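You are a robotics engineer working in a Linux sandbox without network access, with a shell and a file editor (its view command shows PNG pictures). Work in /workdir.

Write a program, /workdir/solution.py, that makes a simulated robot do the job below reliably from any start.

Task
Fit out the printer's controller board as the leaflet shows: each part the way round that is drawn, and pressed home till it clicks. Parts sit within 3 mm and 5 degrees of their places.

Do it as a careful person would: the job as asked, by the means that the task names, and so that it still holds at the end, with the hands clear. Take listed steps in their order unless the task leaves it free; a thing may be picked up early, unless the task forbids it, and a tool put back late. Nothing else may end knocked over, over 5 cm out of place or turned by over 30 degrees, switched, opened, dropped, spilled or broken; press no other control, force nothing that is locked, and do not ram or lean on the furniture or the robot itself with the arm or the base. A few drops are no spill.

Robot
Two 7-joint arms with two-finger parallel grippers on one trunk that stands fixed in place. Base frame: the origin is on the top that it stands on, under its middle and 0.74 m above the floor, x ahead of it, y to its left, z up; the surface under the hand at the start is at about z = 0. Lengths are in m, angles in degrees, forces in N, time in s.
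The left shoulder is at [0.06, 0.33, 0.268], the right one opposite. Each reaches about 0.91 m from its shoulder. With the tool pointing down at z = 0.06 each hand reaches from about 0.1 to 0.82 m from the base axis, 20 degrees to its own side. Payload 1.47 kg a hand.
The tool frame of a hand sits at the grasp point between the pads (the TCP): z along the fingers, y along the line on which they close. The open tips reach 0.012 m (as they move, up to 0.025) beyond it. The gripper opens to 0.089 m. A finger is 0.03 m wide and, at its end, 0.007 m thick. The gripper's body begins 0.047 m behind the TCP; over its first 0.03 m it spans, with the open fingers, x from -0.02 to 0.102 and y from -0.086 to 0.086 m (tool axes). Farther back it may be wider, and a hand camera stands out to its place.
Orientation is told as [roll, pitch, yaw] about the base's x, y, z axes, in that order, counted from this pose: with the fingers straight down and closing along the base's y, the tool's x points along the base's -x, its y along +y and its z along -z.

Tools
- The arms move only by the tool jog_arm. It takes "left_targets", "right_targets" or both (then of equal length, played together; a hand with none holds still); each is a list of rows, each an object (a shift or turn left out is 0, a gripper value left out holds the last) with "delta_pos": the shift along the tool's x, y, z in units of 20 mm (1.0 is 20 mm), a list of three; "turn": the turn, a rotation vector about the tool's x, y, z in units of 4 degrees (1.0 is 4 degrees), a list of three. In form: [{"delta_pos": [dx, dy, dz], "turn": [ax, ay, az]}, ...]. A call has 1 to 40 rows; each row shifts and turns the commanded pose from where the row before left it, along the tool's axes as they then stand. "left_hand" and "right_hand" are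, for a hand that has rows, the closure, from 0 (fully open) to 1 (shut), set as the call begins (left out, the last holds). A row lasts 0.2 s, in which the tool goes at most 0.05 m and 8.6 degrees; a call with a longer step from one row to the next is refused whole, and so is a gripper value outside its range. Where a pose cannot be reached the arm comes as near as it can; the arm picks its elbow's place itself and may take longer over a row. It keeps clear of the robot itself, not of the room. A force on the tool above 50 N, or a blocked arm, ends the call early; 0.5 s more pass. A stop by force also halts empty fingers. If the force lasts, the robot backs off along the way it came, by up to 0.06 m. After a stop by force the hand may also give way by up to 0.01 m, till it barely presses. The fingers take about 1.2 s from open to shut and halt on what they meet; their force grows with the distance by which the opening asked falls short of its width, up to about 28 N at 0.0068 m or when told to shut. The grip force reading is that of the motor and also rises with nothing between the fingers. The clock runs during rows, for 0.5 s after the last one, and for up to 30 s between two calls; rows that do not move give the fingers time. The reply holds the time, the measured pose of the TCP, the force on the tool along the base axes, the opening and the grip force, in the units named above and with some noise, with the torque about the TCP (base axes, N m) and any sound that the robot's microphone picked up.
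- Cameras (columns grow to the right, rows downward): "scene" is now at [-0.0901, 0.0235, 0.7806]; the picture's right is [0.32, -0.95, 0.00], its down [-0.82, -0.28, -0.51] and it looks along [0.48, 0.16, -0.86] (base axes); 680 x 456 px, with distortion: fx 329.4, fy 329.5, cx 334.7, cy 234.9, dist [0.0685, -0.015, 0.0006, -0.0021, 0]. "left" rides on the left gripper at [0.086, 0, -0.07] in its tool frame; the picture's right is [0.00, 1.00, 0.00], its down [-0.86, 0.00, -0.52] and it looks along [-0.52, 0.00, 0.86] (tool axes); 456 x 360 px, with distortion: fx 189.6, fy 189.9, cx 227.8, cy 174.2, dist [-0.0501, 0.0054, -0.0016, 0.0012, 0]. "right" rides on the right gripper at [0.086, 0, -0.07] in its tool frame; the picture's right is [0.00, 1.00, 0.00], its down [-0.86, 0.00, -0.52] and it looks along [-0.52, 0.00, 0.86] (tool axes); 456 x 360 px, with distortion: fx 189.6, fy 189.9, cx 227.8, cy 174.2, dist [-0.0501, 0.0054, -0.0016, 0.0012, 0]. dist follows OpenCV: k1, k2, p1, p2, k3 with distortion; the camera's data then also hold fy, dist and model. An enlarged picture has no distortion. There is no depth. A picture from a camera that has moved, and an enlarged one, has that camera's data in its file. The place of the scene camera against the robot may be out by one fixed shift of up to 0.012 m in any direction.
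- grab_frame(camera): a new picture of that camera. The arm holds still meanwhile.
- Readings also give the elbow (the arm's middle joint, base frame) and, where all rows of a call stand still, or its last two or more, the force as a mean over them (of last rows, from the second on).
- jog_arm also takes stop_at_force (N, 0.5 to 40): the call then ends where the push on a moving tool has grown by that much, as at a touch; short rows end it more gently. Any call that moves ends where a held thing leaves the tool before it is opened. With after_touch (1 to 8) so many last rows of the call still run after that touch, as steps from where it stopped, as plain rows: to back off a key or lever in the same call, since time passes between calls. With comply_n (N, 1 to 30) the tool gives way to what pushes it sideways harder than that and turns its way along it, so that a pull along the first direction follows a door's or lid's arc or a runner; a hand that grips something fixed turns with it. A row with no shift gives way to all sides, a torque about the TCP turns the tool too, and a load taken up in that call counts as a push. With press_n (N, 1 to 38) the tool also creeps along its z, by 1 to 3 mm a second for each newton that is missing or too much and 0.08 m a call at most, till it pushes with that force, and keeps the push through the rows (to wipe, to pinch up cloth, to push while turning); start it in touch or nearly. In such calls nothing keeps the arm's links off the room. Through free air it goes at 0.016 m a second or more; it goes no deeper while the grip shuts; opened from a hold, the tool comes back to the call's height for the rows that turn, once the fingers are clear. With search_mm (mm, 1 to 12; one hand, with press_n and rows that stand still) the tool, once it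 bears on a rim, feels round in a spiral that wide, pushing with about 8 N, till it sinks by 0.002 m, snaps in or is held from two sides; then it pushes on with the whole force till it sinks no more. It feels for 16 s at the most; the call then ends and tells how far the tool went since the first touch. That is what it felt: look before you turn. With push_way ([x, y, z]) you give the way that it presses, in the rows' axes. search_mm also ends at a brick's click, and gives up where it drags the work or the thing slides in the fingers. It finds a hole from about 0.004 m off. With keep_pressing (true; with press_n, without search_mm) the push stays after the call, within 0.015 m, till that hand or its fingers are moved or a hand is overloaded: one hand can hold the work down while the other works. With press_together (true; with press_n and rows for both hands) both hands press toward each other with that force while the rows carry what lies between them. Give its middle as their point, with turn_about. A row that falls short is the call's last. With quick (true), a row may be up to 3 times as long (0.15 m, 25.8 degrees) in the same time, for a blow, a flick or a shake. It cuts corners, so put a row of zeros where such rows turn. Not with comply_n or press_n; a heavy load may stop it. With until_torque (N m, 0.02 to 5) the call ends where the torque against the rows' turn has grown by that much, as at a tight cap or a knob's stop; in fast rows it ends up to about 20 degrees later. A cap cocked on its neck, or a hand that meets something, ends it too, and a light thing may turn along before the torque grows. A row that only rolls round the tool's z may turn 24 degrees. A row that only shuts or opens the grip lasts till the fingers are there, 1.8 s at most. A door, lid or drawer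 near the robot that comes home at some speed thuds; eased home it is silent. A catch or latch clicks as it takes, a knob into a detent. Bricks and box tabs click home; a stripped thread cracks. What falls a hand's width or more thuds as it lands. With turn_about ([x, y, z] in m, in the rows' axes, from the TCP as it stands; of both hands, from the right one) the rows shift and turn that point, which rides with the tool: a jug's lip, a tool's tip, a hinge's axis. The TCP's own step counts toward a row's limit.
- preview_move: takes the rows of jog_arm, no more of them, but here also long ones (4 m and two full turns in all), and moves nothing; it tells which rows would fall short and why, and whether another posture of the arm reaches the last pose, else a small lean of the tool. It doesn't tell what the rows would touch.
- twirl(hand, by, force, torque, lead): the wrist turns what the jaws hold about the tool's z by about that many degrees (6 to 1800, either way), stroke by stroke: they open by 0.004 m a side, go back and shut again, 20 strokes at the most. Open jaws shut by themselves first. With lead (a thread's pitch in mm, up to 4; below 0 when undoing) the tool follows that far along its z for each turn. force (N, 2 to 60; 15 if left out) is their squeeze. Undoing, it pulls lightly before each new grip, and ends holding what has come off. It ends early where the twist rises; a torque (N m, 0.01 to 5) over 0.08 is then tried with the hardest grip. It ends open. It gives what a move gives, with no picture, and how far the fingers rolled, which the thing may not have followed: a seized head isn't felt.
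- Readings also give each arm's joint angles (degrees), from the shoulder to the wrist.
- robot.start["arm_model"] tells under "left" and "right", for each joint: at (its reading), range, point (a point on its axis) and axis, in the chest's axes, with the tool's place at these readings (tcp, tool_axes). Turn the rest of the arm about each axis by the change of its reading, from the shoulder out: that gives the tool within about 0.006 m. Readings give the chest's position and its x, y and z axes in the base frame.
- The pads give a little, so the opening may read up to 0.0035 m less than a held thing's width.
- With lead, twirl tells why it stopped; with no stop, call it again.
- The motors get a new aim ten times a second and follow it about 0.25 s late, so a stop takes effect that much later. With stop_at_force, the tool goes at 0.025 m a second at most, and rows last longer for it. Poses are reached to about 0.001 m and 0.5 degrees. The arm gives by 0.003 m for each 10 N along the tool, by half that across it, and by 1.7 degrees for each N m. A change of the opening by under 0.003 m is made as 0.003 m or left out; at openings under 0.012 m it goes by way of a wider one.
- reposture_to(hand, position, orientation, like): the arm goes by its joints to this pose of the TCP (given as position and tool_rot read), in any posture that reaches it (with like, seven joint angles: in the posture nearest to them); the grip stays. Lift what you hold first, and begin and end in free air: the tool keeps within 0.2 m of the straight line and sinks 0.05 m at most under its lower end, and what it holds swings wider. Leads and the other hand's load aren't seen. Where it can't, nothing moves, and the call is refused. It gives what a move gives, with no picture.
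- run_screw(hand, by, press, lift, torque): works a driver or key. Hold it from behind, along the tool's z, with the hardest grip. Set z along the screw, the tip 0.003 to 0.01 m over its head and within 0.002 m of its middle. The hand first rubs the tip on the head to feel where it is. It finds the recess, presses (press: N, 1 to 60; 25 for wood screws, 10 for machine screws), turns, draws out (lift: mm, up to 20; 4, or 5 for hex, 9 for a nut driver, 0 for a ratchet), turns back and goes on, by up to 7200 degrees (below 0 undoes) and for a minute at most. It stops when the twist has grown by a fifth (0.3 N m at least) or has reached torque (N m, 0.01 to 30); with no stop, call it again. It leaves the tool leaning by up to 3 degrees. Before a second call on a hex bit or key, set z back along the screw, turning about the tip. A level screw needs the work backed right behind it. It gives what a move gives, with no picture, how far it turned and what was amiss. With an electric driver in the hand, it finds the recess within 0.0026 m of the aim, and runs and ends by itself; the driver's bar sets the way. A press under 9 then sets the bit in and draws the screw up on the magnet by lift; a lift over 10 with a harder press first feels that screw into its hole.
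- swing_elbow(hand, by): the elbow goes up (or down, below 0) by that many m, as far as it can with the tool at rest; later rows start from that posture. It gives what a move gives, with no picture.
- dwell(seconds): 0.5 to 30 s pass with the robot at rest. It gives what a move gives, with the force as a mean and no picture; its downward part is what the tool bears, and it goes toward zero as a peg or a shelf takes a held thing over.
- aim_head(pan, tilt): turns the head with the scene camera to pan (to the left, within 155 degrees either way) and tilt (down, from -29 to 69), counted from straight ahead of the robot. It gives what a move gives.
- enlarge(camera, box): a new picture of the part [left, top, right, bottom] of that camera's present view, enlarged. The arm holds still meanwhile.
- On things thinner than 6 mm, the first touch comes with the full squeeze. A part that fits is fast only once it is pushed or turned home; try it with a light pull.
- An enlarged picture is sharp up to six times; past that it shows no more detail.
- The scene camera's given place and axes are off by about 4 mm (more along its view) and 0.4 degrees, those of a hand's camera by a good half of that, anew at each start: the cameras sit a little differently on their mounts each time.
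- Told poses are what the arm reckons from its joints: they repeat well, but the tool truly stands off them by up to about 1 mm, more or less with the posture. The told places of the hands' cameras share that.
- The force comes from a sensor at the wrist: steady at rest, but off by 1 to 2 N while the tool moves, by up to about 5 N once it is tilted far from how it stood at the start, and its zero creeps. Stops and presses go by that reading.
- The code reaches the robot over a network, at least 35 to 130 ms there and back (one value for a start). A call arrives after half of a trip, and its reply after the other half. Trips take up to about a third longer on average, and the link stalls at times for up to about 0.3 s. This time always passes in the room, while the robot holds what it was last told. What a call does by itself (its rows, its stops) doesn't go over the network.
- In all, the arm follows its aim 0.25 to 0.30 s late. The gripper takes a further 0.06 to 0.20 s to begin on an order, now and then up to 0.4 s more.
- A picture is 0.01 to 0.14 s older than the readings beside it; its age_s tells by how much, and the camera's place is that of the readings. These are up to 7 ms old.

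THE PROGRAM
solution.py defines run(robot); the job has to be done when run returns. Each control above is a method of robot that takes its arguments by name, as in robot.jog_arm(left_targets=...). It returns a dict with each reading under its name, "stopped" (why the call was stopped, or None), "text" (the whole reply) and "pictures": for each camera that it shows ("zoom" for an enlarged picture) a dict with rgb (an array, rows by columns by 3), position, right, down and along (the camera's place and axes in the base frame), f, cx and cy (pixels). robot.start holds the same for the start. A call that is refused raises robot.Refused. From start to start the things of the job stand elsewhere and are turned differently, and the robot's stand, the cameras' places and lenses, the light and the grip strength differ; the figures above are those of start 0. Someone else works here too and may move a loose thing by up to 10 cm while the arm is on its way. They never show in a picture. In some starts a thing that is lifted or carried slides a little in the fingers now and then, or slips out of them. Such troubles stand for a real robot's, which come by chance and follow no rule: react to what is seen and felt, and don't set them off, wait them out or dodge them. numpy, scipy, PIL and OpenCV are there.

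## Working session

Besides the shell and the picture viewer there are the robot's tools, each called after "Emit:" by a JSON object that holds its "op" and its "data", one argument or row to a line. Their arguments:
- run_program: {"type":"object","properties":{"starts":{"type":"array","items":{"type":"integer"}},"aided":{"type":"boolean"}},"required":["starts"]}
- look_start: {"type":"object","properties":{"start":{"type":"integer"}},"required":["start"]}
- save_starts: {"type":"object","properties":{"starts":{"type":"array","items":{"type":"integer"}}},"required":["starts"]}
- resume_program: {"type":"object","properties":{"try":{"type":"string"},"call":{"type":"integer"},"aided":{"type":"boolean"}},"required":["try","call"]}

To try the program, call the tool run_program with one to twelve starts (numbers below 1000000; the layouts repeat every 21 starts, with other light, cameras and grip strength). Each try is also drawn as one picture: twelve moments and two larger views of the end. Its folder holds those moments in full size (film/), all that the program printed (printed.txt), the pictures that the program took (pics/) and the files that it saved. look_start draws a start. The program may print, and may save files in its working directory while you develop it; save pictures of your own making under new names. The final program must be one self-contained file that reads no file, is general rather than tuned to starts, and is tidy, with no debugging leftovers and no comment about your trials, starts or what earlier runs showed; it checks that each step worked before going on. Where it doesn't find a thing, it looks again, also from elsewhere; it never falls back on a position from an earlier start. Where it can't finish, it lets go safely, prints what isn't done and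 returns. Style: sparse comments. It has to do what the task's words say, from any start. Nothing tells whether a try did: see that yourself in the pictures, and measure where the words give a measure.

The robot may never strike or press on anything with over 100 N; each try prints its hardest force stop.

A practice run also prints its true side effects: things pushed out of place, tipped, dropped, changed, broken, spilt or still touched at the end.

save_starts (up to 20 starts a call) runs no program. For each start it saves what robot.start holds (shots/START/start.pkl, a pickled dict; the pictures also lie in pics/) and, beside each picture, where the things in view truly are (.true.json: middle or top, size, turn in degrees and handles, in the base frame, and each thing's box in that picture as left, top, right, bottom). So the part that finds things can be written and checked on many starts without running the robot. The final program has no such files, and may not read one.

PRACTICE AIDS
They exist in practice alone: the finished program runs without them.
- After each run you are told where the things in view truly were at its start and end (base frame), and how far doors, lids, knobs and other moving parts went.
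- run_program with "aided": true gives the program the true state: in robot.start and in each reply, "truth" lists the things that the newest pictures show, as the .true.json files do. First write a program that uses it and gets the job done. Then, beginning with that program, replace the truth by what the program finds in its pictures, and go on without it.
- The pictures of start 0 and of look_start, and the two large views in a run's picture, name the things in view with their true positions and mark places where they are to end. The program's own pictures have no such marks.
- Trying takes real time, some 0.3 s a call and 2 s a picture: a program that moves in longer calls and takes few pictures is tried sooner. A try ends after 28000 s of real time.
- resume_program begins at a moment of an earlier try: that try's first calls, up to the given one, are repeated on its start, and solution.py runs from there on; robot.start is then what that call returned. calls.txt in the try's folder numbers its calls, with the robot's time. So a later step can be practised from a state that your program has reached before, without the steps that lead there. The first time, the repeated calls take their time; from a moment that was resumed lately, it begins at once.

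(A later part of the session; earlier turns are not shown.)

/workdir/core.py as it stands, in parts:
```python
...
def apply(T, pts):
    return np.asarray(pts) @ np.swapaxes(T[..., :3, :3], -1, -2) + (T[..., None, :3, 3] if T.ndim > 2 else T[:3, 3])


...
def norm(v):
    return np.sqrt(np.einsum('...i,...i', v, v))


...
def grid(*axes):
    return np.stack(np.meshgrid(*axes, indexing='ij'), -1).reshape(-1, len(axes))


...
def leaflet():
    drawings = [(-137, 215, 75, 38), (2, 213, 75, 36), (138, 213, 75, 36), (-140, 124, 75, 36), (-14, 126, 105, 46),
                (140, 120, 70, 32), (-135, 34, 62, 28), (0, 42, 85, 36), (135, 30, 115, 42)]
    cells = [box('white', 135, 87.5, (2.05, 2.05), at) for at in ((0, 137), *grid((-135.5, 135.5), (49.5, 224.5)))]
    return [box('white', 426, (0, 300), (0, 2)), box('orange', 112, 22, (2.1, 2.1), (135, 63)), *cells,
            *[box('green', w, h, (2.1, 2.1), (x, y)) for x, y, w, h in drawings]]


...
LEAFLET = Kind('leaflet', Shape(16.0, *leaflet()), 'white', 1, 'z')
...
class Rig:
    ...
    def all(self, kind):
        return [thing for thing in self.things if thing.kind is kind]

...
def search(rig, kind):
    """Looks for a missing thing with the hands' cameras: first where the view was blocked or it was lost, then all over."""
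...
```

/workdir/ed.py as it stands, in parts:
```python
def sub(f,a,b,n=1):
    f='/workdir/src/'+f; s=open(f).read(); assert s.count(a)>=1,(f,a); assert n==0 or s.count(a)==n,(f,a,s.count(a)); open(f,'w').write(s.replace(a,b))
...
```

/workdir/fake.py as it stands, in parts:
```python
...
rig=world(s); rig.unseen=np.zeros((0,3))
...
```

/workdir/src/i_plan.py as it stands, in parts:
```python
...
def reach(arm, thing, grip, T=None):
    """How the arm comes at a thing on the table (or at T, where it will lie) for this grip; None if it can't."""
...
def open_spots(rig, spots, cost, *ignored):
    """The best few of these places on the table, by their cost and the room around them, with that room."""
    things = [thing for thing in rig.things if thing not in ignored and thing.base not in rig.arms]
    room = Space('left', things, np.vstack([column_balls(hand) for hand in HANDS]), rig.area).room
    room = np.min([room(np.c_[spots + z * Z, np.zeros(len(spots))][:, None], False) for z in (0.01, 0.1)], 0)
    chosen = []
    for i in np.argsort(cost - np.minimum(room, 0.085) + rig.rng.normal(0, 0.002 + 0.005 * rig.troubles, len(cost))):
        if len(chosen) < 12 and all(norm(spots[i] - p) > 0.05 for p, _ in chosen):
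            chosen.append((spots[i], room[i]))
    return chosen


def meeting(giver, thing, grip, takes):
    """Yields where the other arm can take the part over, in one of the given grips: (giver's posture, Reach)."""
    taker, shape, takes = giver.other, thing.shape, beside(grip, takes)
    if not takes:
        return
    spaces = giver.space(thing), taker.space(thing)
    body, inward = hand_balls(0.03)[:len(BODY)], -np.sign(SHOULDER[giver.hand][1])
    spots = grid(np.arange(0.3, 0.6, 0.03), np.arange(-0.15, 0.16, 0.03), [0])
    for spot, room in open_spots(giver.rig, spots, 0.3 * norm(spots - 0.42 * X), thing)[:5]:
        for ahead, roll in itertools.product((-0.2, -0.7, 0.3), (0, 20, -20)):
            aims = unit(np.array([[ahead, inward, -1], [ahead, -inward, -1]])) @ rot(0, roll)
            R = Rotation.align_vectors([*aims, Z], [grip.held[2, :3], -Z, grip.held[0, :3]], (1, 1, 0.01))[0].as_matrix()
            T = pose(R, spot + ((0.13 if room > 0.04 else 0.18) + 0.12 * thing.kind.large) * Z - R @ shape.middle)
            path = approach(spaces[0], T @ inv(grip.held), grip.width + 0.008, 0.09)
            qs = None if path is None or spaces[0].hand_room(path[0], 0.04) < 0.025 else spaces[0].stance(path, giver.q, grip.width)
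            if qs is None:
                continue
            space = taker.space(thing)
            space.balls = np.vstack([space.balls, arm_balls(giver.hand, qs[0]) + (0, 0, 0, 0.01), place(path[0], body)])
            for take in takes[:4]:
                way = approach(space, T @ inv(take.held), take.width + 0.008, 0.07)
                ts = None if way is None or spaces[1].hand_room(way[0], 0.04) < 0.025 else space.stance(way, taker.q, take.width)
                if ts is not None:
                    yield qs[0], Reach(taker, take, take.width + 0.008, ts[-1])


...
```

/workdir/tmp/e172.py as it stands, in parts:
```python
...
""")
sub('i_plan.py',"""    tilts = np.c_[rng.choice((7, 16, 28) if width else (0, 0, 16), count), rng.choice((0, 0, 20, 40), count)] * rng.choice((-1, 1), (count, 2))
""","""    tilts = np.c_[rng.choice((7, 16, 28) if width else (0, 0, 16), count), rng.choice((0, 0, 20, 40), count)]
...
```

```bash
cd /workdir; (timeout 250 ./fk.sh 10 15 16 17 > tmp/fk_old2.txt); grep RISK tmp/fk_old2.txt | sort -n; grep -v RISK tmp/fk_old2.txt | sed 's/ driv.* T / T /' | sort -n
cat > tmp/e173.py <<'E'
from ed import *
sub('i_plan.py',"""    chosen = []
    for i in np.argsort(cost""","""    for leaflet in rig.all(LEAFLET):
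        # A part that drops beside the leaflet may roll in behind it, out of reach.
        flanks = apply(leaflet.T, grid((-0.27, 0.27), [0.2], [0]))
        cost = cost + 1.5 * np.maximum(0.21 - norm((spots[:, None] - flanks)[..., :2]).min(1), 0)
    chosen = []
    for i in np.argsort(cost""")
sub('i_plan.py',"grid(np.arange(0.3, 0.6, 0.03), np.arange(-0.15, 0.16, 0.03), [0])","grid(np.arange(0.24, 0.6, 0.03), np.arange(-0.18, 0.19, 0.03), [0])")
E
PYTHONPATH=$PYTHONPATH:. python tmp/e173.py; python build.py; timeout 300 ./fk.sh 10 11 12 15 16 17 19 8 > tmp/fk_new.txt; grep RISK tmp/fk_new.txt | sort -n; grep -v RISK tmp/fk_new.txt | sed 's/ driv.* T / T /' | sort -n
```

```text
10 RISK leaflet 1.1% feet 0.0% carry 79s meet [ 0.42 -0.02  0.14] z>.16: 0 of 11
15 RISK leaflet 0.0% feet 0.1% carry 84s meet [0.36 0.01 0.14] z>.16: 0 of 11
16 RISK leaflet 1.6% feet 0.5% carry 90s meet [0.3  0.04 0.15] z>.16: 5 of 11
17 RISK leaflet 0.3% feet 0.7% carry 92s meet [0.33 0.09 0.13] z>.16: 0 of 11
10 T 715 lay 1 trouble 0 follow 0 zmax 0.30 bent 0
15 T 765 lay 2 trouble 0 follow 1 zmax 0.21 bent 0
16 T 835 lay 4 trouble 0 follow 0 zmax 0.25 bent 4
17 T 798 lay 1 trouble 3 follow 0 zmax 0.93 bent 5
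8 RISK leaflet 0.1% feet 0.3% carry 73s meet [0.39 0.07 0.14] z>.16: 4 of 11
10 RISK leaflet 0.6% feet 0.1% carry 88s meet [0.39 0.1  0.14] z>.16: 0 of 11
11 RISK leaflet 0.2% feet 0.5% carry 107s meet [0.42 0.13 0.14] z>.16: 2 of 11
12 RISK leaflet 0.1% feet 0.1% carry 93s meet [0.48 0.16 0.14] z>.16: 2 of 11
15 RISK leaflet 0.1% feet 0.1% carry 88s meet [0.33 0.01 0.14] z>.16: 0 of 11
16 RISK leaflet 0.0% feet 1.0% carry 92s meet [0.27 0.15 0.13] z>.16: 0 of 11
17 RISK leaflet 0.1% feet 0.5% carry 85s meet [0.36 0.09 0.13] z>.16: 0 of 11
19 RISK leaflet 0.1% feet 0.4% carry 84s meet [0.3  0.1  0.14] z>.16: 0 of 11
8 T 751 lay 2 trouble 0 follow 0 zmax 0.21 bent 0
10 T 741 lay 1 trouble 0 follow 0 zmax 0.30 bent 0
11 T 881 lay 7 trouble 0 follow 0 zmax 0.28 bent 1
12 T 855 lay 6 trouble 0 follow 0 zmax 0.21 bent 1
15 T 765 lay 2 trouble 0 follow 1 zmax 0.21 bent 0
16 T 830 lay 3 trouble 0 follow 0 zmax 0.25 bent 5
17 T 771 lay 1 trouble 2 follow 0 zmax 0.26 bent 2
19 T 810 lay 4 trouble 0 follow 0 zmax 0.21 bent 0
```

```bash
cd /workdir; python - <<'E'
import glob,json,re,numpy as np,cv2
L=[l.split() for l in open('runs/036_start108/calls.txt')]
prev=0
for l in L:
    t=float(l[1])
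    if t-prev>12 or l[3] in('dwell','aim_head'): print(l[0],t,l[3],'gap %.0f'%(t-prev),end=' | ')
    prev=t
fs=sorted(glob.glob('runs/036_start108/pics/*_zoom.png'),key=lambda f:int(re.search(r'(\d+)_zoom',f)[1]))
print(len(fs), fs[-1])
E
```

```text
12 18.3 aim_head gap 1 | 22 51.1 reposture_to gap 32 | 180 298.8 dwell gap 1 | 190 338.0 reposture_to gap 33 | 275 471.1 dwell gap 1 | 284 506.9 reposture_to gap 31 | 419 714.7 aim_head gap 1 | 506 839.2 reposture_to gap 31 | 521 890.8 reposture_to gap 32 | 538 927.2 aim_head gap 1 | 557 958.1 reposture_to gap 23 | 589 1016.2 reposture_to gap 13 | 597 1038.5 reposture_to gap 21 | 636 1104.2 reposture_to gap 14 | 648 1126.7 reposture_to gap 13 | 658 1157.4 reposture_to gap 25 | 669 1175.5 aim_head gap 1 | 679 1205.2 reposture_to gap 29 | 696 1242.7 aim_head gap 1 | 715 1279.0 reposture_to gap 26 | 734 1318.4 reposture_to gap 14 | 746 1346.5 reposture_to gap 18 | 756 1384.0 reposture_to gap 30 | 787 1447.6 reposture_to gap 23 | 795 1482.4 reposture_to gap 32 | 808 1505.8 aim_head gap 1 | 827 1534.9 reposture_to gap 21 | 836 1571.3 reposture_to gap 32 | 855 1631.4 reposture_to gap 31 | 872 1666.8 aim_head gap 1 | 890 1703.6 reposture_to gap 30 | 905 1739.1 reposture_to gap 22 | 919 1773.5 reposture_to gap 19 | 933 1811.4 reposture_to gap 24 | 447 runs/036_start108/pics/1364_zoom.png
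```

View /workdir/runs/036_start108/film.png

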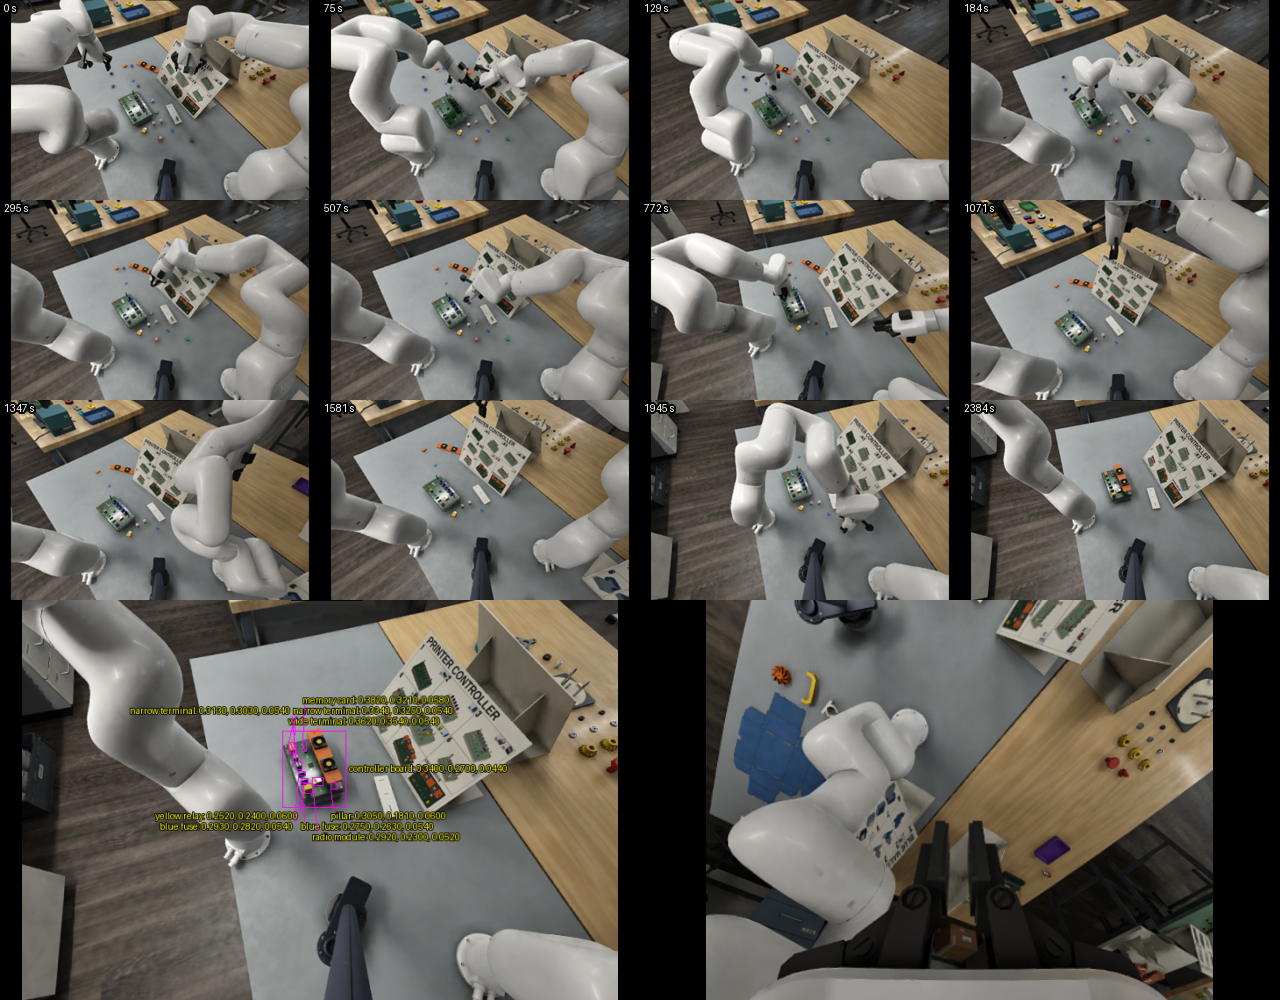

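```bash
cd /workdir && ls && ls src && wc -l src/* solution.py && ls runs | tail -20
```

```text
__pycache__
ba.py
ba2.py
build.py
core.py
devhead.py
dv.py
ed.py
fake.py
fk.sh
kin.py
lg.py
lib0.py
mosaic.py
pics
rect.py
runs
shots
showtrue.py
sk.py
solution.py
src
st.py
st2.py
st3.py
start0
survey.py
t1.py
t10.py
t11.py
t12.py
t13.py
t14.py
t15.py
t16.py
t17.py
t18.py
t19.py
t2.py
t20.py
t21.py
t22.py
t23.py
t24.py
t25.py
t26.py
t27.py
t28.py
t3.py
t30.py
t31.py
t4.py
t40.py
t41.py
t42.py
t43.py
t44.py
t45.py
t46.py
t5.py
t50.py
t51.py
t52.py
t53.py
t6.py
t60.py
t61.py
t62.py
t63.py
t64.py
t7.py
t70.py
t71.py
t72.py
t73.py
t74.py
t75.py
t76.py
t8.py
t80.py
t81.py
t82.py
t83.py
t84.py
t85.py
t86.py
t87.py
t88.py
t89.py
t9.py
t90.py
t91.py
t92.py
t93.py
t94.py
t95.py
t96.py
t97.py
t98.py
tmp
vs.py
x1.py
x10.py
x11.py
x12.py
x13.py
x14.py
x15.py
x16.py
x17.py
x18.py
x2.py
x3.py
x4.py
x5.py
x7.py
x8.py
x9.py
a_head.py
b_kin.py
c_shapes.py
d_things.py
e_vision.py
f_space.py
g_rig.py
h_find.py
i_plan.py
j_look.py
k_skills.py
l_main.py
    84 src/a_head.py
    79 src/b_kin.py
   118 src/c_shapes.py
   203 src/d_things.py
   380 src/e_vision.py
   215 src/f_space.py
   360 src/g_rig.py
   205 src/h_find.py
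   368 src/i_plan.py
   135 src/j_look.py
   383 src/k_skills.py
    97 src/l_main.py
  2568 solution.py
  5195 total
035_start53
035_start56
035_start57
035_start58
035_start59
035_start60
035_start61
036_start100
036_start101
036_start102
036_start103
036_start104
036_start105
036_start106
036_start107
036_start108
036_start109
036_start110
036_start111
037_start16
```

```bash
cd /workdir && cat runs/036_start108/printed.txt | head -60; sed -n 405,520p runs/036_start108/calls.txt | cut -c1-160
```

```text
All parts are fitted.
405 691.3 s jog_arm
406 692.5 s jog_arm
407 693.9 s jog_arm
408 695.2 s jog_arm
409 696.5 s jog_arm
410 698.0 s jog_arm
411 701.1 s reposture_to
412 703.1 s reposture_to
413 705.1 s reposture_to
414 707.0 s reposture_to
415 707.1 s enlarge
416 710.1 s jog_arm
417 711.7 s reposture_to
418 713.4 s reposture_to
419 714.7 s aim_head
420 714.8 s enlarge
421 714.9 s enlarge
422 715.0 s enlarge
423 715.1 s enlarge
424 715.2 s enlarge
425 715.4 s enlarge
426 715.5 s enlarge
427 715.6 s enlarge
428 715.7 s enlarge
429 719.3 s reposture_to
430 720.9 s reposture_to
431 723.0 s jog_arm
432 723.1 s enlarge
433 723.2 s enlarge
434 723.3 s enlarge
435 723.4 s enlarge
436 723.5 s enlarge
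437 723.6 s enlarge
438 726.4 s reposture_to
439 728.4 s reposture_to
440 730.0 s jog_arm
441 730.1 s enlarge
442 730.2 s enlarge
443 730.3 s enlarge
444 730.4 s enlarge
445 730.5 s enlarge
446 730.6 s enlarge
447 732.5 s reposture_to
448 733.4 s jog_arm
449 733.5 s enlarge
450 733.6 s enlarge
451 733.7 s enlarge
452 733.8 s enlarge
453 733.9 s enlarge
454 734.0 s enlarge
455 737.0 s reposture_to
456 739.0 s reposture_to
457 739.1 s enlarge
458 741.2 s jog_arm
459 741.3 s enlarge
460 743.3 s jog_arm
461 744.7 s jog_arm
462 746.8 s jog_arm
463 746.8 s enlarge
464 750.1 s reposture_to
465 751.6 s reposture_to
466 751.8 s enlarge
467 754.2 s reposture_to
468 754.3 s enlarge
469 755.8 s jog_arm
470 755.9 s enlarge
471 757.9 s jog_arm
472 759.3 s jog_arm
473 760.3 s jog_arm
474 761.8 s jog_arm
475 761.9 s enlarge
476 764.5 s reposture_to
477 764.5 s enlarge
478 764.8 s enlarge
479 766.9 s jog_arm
480 767.0 s enlarge
481 768.4 s jog_arm
482 771.9 s jog_arm
483 772.0 s enlarge
484 773.3 s jog_arm
485 776.9 s jog_arm
486 778.3 s jog_arm
487 779.6 s jog_arm
488 780.8 s jog_arm
489 782.0 s jog_arm
490 782.1 s enlarge
491 783.9 s jog_arm
492 784.7 s jog_arm
493 785.7 s jog_arm
494 787.0 s jog_arm
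495 790.6 s jog_arm
496 792.2 s jog_arm
497 793.6 s jog_arm
498 795.1 s jog_arm
499 796.7 s jog_arm
500 798.2 s jog_arm
501 802.1 s reposture_to
502 803.2 s reposture_to
503 805.7 s reposture_to
504 805.8 s enlarge
505 808.1 s jog_arm
506 839.2 s reposture_to
507 840.6 s reposture_to
508 842.0 s reposture_to
509 843.5 s reposture_to
510 844.9 s reposture_to
511 846.2 s reposture_to
512 847.6 s reposture_to
513 849.0 s reposture_to
514 850.5 s reposture_to
515 851.9 s reposture_to
516 853.2 s reposture_to
517 854.6 s reposture_to
518 856.0 s reposture_to
519 857.4 s reposture_to
520 858.9 s jog_arm
```

```bash
cd /workdir && cat src/l_main.py src/h_find.py
```

```text
# ---------------------------------------------------------------- the job

def get_ready(rig):
    """Lifts the hands, calibrates their cameras and finds the things."""
    rows = {f'{arm.hand}_targets': [{'delta_pos': [0, 0, (arm.T[2, 3] - 0.4) / 0.08]}] * 4 for arm in rig.arms}
    rig.call('jog_arm', **rows)
    for arm in rig.arms:
        arm.aim = arm.T
        arm.calibrate()
    for view in ((10, 56), (30, 50), (-15, 50)):
        if missing(rig, BOARD) or missing(rig, LEAFLET):
            survey(rig, *view)
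    if missing(rig, BOARD):
        raise Trouble('the board is not to be seen')


def withdraw(rig):
    """Takes the hands out of close quarters after something went wrong."""
    for arm in sorted((arm for arm in rig.arms if arm.T[2, 3] < 0.5), key=lambda arm: bool(arm.load)):
        try:
            if not arm.load and arm.width > MM and arm.squeezes:
                arm.grip(arm.width + 0.008)
            hand, mate = (place(one.T, one.balls()) for one in (arm, arm.other))
            room = min(apart(hand, mate), arm.space().room(hand) - 0.02)
            if room < 0.02 or room < 0.08 and arm.space().hand_room(backed(arm.T, 0.08), arm.width) > room + 0.02:
                arm.back_off(0.08)
        except Trouble:
            note('while withdrawing')  #D
            continue


def advance(rig, plan):
    """Takes the next step toward having a part on the plan's seat."""
    arm = next((arm for arm in rig.arms if arm.load), None)
    if not arm:
        return fetch(rig, plan)
    if arm.load.misses < 3 and (plan.kind.large or not arm.load.astray):
        ways = list(seatings(arm, plan.kind, plan.seat, arm.hold))
        if ways:
            return insert(arm, *min(ways, key=lambda way: effort(arm, way[1]) + rig.jitter()))
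        ways = list(itertools.islice(meeting(arm, arm.load, arm.hold, plan.takes(arm.other)), 10))
        if ways:
            return hand_over(arm, *min(ways, key=lambda way: effort(arm, way[0]) + effort(arm.other, way[1].q) + 2 * way[1].grip.cost))
    return put_down(arm, plan)


def fitted(rig, kind):
    return sum(thing.kind is kind for thing in rig.on_board())


def fill(rig, kind, seat):
    """Gets one more part of this kind home, on that seat."""
    count = fitted(rig, kind)
    rig.count_troubles(0)
    note('==', kind.name, count, 'real', int(time.time() - _D['t0']))  #D
    for _ in range(80):
        try:
            advance(rig, Plan(rig, kind, seat))
        except TROUBLES as trouble:
            note('TROUBLE', trouble, '' if isinstance(trouble, Trouble) else 'CRASH ' + __import__('traceback').format_exc())  #D
            if time.time() - _D['t0'] > 9500: raise  #D
            rig.count_troubles(rig.troubles + getattr(trouble, 'weight', 1))
            withdraw(rig)
            if rig.troubles > 24:
                raise trouble
        if fitted(rig, kind) > count:
            return
    raise Trouble(f'no {kind.name} could be fitted')


def finish(rig):
    """Lays down whatever is still held, and takes the hands away."""
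    for arm in sorted(rig.arms, key=lambda arm: not arm.load):
        for _ in range(3):
            try:
                if arm.load:
                    put_down(arm, Plan(rig, arm.load.kind, None), onward=False)
                arm.park()
                break
            except TROUBLES:
                withdraw(rig)


def run(robot):
    rig = Rig(robot)
    try:
        get_ready(rig)
        for kind in STEPS:
            for seat in kind.seats:
                fill(rig, kind, seat)
    except TROUBLES as trouble:
        print(f'Stopped: {trouble}.')
    finish(rig)
    left = [f'{kind.count - fitted(rig, kind)} {kind.name}' for kind in STEPS if fitted(rig, kind) < kind.count]
    print(f'Not fitted: {", ".join(left)}.' if left else 'All parts are fitted.')


# ---------------------------------------------------------------- finding things

def missing(rig, kind):
    return kind.count - len(rig.all(kind))


def taken(rig, point, margin):
    """Whether a place on the table lies on or beside a known thing or the robot's feet."""
    if min(norm((point - foot)[:2]) for foot in (*SHOULDER.values(), np.zeros(3))) < 0.058 + margin:
        return True
    for thing in rig.things:
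        for T, lo, hi in boxes_of(thing):
            local = apply(inv(T), point)
            if norm(local - np.clip(local, lo, hi)) < margin:
                return True
    return False


def losses(rig, thing):
    """How often such a thing has been expected at this place in vain."""
    return sum(other.kind is thing.kind and norm((other.middle - thing.middle)[:2]) < 0.015 for other in rig.phantoms)


def spot(rig, pic, at, radius, vague=False):
    """Takes note of the missing things that the picture shows within radius of a place."""
    for kind in (LEAFLET, BOARD, BRIDGE, HOLDER):
        if missing(rig, kind) and (vague or kind is not LEAFLET):
            mark, T, _ = sweep(pic, kind, at, radius)
            note('sweep', kind.name, mark, T[:3, 3] * 1000 if T is not None else '')  #D
            if mark > 0.6:
                thing = Thing(kind, T, vague=vague)
                rig.things.append(thing)
                pic.blockers[thing] = kind.shape, T
                if kind is HOLDER and missing(rig, CARD):
                    rig.things.append(Thing(CARD, T @ CARD_SLOT, thing, vague=True))
    finds = []
    for kind in STEPS:
        if missing(rig, kind) and not kind.large and kind is not CARD:
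            places = [p for p in hints(pic, kind, at, radius)[:150] if p[0] > -0.04 and not taken(rig, p + 0.008 * Z, 0.002)]
            finds += [(*locate(pic, kind, p, 0.012, kind.usual if vague else kind.rests), kind)
                      for p in places[:50 if kind is PILLAR else missing(rig, kind) + 7]]
    for mark, T, _, kind in sorted(finds, key=lambda find: -find[0]):
        thing = Thing(kind, T, vague=vague)
        if mark > 0.3: note('find', kind.name, mark, thing.middle * 1000, missing(rig, kind), taken(rig, thing.middle, 0.003), v=2)  #D
        mark -= 0.3 * losses(rig, thing)
        if mark > 0.5 and missing(rig, kind) and not taken(rig, thing.middle, 0.003):
            thing.mark = mark  #D
            rig.things.append(thing)
    for thing in rig.things:
        thing.settle()


def bare_places(rig, pic):
    """Places amid the parts where the picture shows nothing but the table."""
    spots = grid(np.arange(0.1, 0.62, 0.015), np.arange(-0.4, 0.4, 0.015), [0])
    patch = disc_of_shifts(0.025, 0.005)
    spots = spots[pic.shows(spots) & pic.framed(spots, 60)]
    u, v = np.moveaxis(pic.project(spots[:, None] + patch), -1, 0).astype(int)
    tones = np.log(pic.rgb[v.clip(0, pic.size[1] - 1), u.clip(0, pic.size[0] - 1)] + 5.0)
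    tone, even = np.median(tones, 1), np.ptp(tones, axis=1).max(1) < 0.3
    amid = np.min([norm(spots - thing.middle) for thing in rig.things if thing.kind is not LEAFLET], 0)
    table = np.median(tone[even & (amid < 0.1)], 0)
    return spots[even & (amid < 0.2) & (np.ptp(tone - table, axis=1) < 0.12) & (np.abs(tone - table).max(1) < 0.45)]


def work_places(rig):
    """Places on the table where a part might lie."""
    spots = grid(np.arange(0, 0.95, 0.04), np.arange(-0.9, 0.9, 0.04), [0])
    near = np.min([norm(spots - p * (1, 1, 0)) for p in rig.area], 0) < 0.18
    return np.array([p for p in spots[near] if not taken(rig, p + 0.005 * Z, 0.015)])


def survey(rig, pan=10, tilt=56):
    """Looks the table over with the head's camera."""
    for arm in rig.arms:
        arm.park()
    rig.call('aim_head', pan=pan, tilt=tilt)
    pic = rig.overview('scene')
    keep('overview', pic)  #D
    spot(rig, pic, np.array([0.4, 0.05, 0]), 0.65, vague=True)
    if rig.all(BOARD):
        rig.extent = rig.area
        rig.bare, places = bare_places(rig, pic), work_places(rig)
        rig.unseen = places[~np.all([pic.shows(places + 0.015 * way, 10) for way in (X, Y, -X, -Y)], 0)]
    return pic


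def vantage(rig, point, distance, yaws=np.arange(0, 360, 30)):
    """Brings a hand to where its camera faces the point from that distance; returns the arm, or None if neither can."""
    options = []
    for arm in rig.arms:
        space, outward = arm.space(), unit(np.cross(point - SHOULDER[arm.hand], Z))
        for lean, yaw in itertools.product((0, 25), yaws):
            R = Rotation.from_rotvec(lean * outward, degrees=True).as_matrix() @ rot(2, yaw) @ DOWN
            T = pose(R, point - R @ apply(arm.mount, distance * Z))
            steep = -(T @ arm.mount)[2, 2]
            qs = space.stance([T], arm.q, OPEN) if steep > 0.6 and space.hand_room(T, OPEN) > 0.03 else None
            if qs is not None:
                options.append((effort(arm, qs[0]) - 3 * steep + rig.jitter(), arm, qs[0]))
    if not options:
        return None
    _, arm, q = min(options, key=lambda option: option[0])
    arm.travel(q)
    arm.grip(OPEN)
    return arm


def unblocked(rig, pic, kind):
    """The picture as a view of a fallen thing: a large one lies on top of the others, a small one among them."""
    return pic.of(*rig.things) if kind.large else pic.novel()


def suspects(rig, pic, kind, at):
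    """Where a fallen thing may lie near a place, on the table or on a large thing; the likeliest first."""
    half, view = 0.15 if kind.large else 0.05, unblocked(rig, pic, kind)
    tiles = list(disc_of_shifts(0.3 - half, 2 * half) + at)
    for thing in rig.things:
        sides = [spaced(lo, hi, 1.4 * half) for lo, hi in zip(thing.shape.lo[:2], thing.shape.hi)]
        tiles += list(apply(thing.T, grid(*sides, LEDGES.get(thing.kind, ()))))
    finds = []
    for tile in (tile for tile in tiles if view.framed(tile, -half / view.pixel(tile))):
        for T in comb(view, kind, tile, half, 2):
            mark, T, seen = refine(view, kind.bulk.rough, T, doubt((3, 3, 0.5), (10, 10, 10)))
            finds.append((likeness(view, kind, T) + 0.1 * mark * seen, Thing(kind, T, level=tile[2])))
    seen, chosen = [thing.middle for thing in rig.all(kind)], []
    for _, thing in sorted(finds, key=lambda find: -find[0]):
        if len(chosen) < 10 and thing.middle[0] > -0.08 and all(norm(np.cross(thing.middle - p, unit(p - view.eye))) > 0.011 for p in seen):
            seen.append(thing.middle)
            thing.T = tumble(view, kind.bulk, [thing.T])[0]
            far = norm((thing.middle - rig.last_seen.get(kind, at))[:2]) / 0.4
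            chosen.append((likeness(view, kind, thing.T) / (1 + far ** 2), thing))
    chosen.sort(key=lambda find: -find[0] / (1 + losses(rig, find[1])))
    note('suspects', kind.name, *[(round(float(m), 2), (t.middle * 1000).astype(int).tolist()) for m, t in chosen[:4]])  #D
    return [thing for mark, thing in chosen if mark > 0.03]


def overhang(board, pts):
    return (np.abs(apply(inv(board.T), pts)) - board.shape.hi)[..., :2].max(-1)


def fallen(rig, kind, T):
    """A thing that was measured at T, put flat on the table or the board if it nearly is."""
    thing = Thing(kind, max(T @ flat(0, 0, np.arange(360)), key=lambda T: T[2, 0]) if kind is PILLAR else T, level=None)
    ground = DECK * (thing.middle[2] > DECK - 0.006 and overhang(rig.board, thing.middle) < 0 and not kind.large)
    rest = thing.flattened(ground)
    if angle(rest, thing.T) < 7 and thing.middle[2] < apply(rest, kind.shape.middle)[2] + 0.004:
        return Thing(kind, rest, level=ground)
    return Thing(kind, shifted(T, max(-thing.foot[2], 0) * Z), level=None)


def examine(rig, suspect):
    """Looks at a suspect from two sides; if it is a missing thing, takes note of how it lies."""
    kind, pics, yaws = suspect.kind, [], np.arange(0, 360, 30)
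    rig.phantoms.append(suspect)
    for _ in range(2):
        arm = vantage(rig, suspect.middle, 0.19 + kind.shape.radius, yaws)
        if arm:
            pics.append(unblocked(rig, arm.look(suspect.middle, kind.shape.radius + 0.035), kind))
            yaws = heading(arm.T) + np.array([60, 90, 120, -60, -90, -120])
            keep('examine ' + kind.name, pics[-1], T0=suspect.T, level=suspect.level, truth=_D['truth'])  #D
    mark, T = gauge([pics[0], pics[-1]], kind, suspect.foot) if pics else (0, suspect.T)
    thing = fallen(rig, kind, T)
    gaps = clearance(rig.things, apply(thing.T, thing.shape.rough.faces[:, :3]))
    mark *= 1.2 if thing.lies_flat else 0.5 if gaps.min() > 0.005 else 1
    note('examine', kind.name, mark, thing.middle * 1000, 'up', thing.T[2, :3], 'level', thing.level, 'buried', np.mean(gaps < -MM), 'gap', gaps.min() * 1000, [(t['name'], t['centre'], t['tilt']) for t in _D['truth'] if norm(np.array(t['centre']) - thing.middle) < 0.02])  #D
    show('examine %.2f' % mark, [(pic, kind.shape, T) for pic in pics])  #D
    if mark > (0.19 if rig.troubles < Absence.weight else 0.1) and np.mean(gaps < -MM) < 0.25:
        rig.things.append(thing)
        rig.phantoms.remove(suspect)


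def search(rig, kind):
    """Looks for a missing thing with the hands' cameras: first where the view was blocked or it was lost, then all over."""
    count, lost = missing(rig, kind), kind in rig.last_seen
    lead, rig.lead = rig.lead, None
    if lead and lead.kind is kind and losses(rig, lead) < 2:
        examine(rig, lead)
    for view in range(14 * (missing(rig, kind) == count)):
        if not len(rig.unseen):
            survey(rig, *rig.rng.uniform((-10, 48), (30, 64)))
            if view or not len(rig.unseen):
                rig.unseen = work_places(rig)
        if missing(rig, kind) < count:
            return
        crowd = (norm(rig.unseen[:, None] - rig.unseen) < 0.15).sum(1)
        at = rig.unseen[np.argmax(crowd / (0.05 + norm(rig.unseen - rig.last_seen[kind])) if lost else crowd)]
        rig.unseen = rig.unseen[norm(rig.unseen - at) > 0.07]
        note('search', kind.name, at * 1000, len(rig.unseen))  #D
        arm = vantage(rig, at, 0.33)
        if not arm:
            continue
        pic = rig.overview(arm.hand)
        keep('search', pic, at=at, truth=_D['truth'])  #D
        rig.unseen = rig.unseen[~pic.shows(rig.unseen, 20) | (norm(rig.unseen - at) > 0.25)]
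        if lost or rig.troubles > 3:
            if pic.framed(rig.board.middle, 40):
                follow_up(rig, pic, rig.board, 0.02)
            for suspect in suspects(rig, pic, kind, at)[:3]:
                if missing(rig, kind) == count:
                    examine(rig, suspect)
        spot(rig, pic, at, 0.3)
    if missing(rig, kind) == count:
        raise Absence(f'no {kind.name} is to be seen')
```

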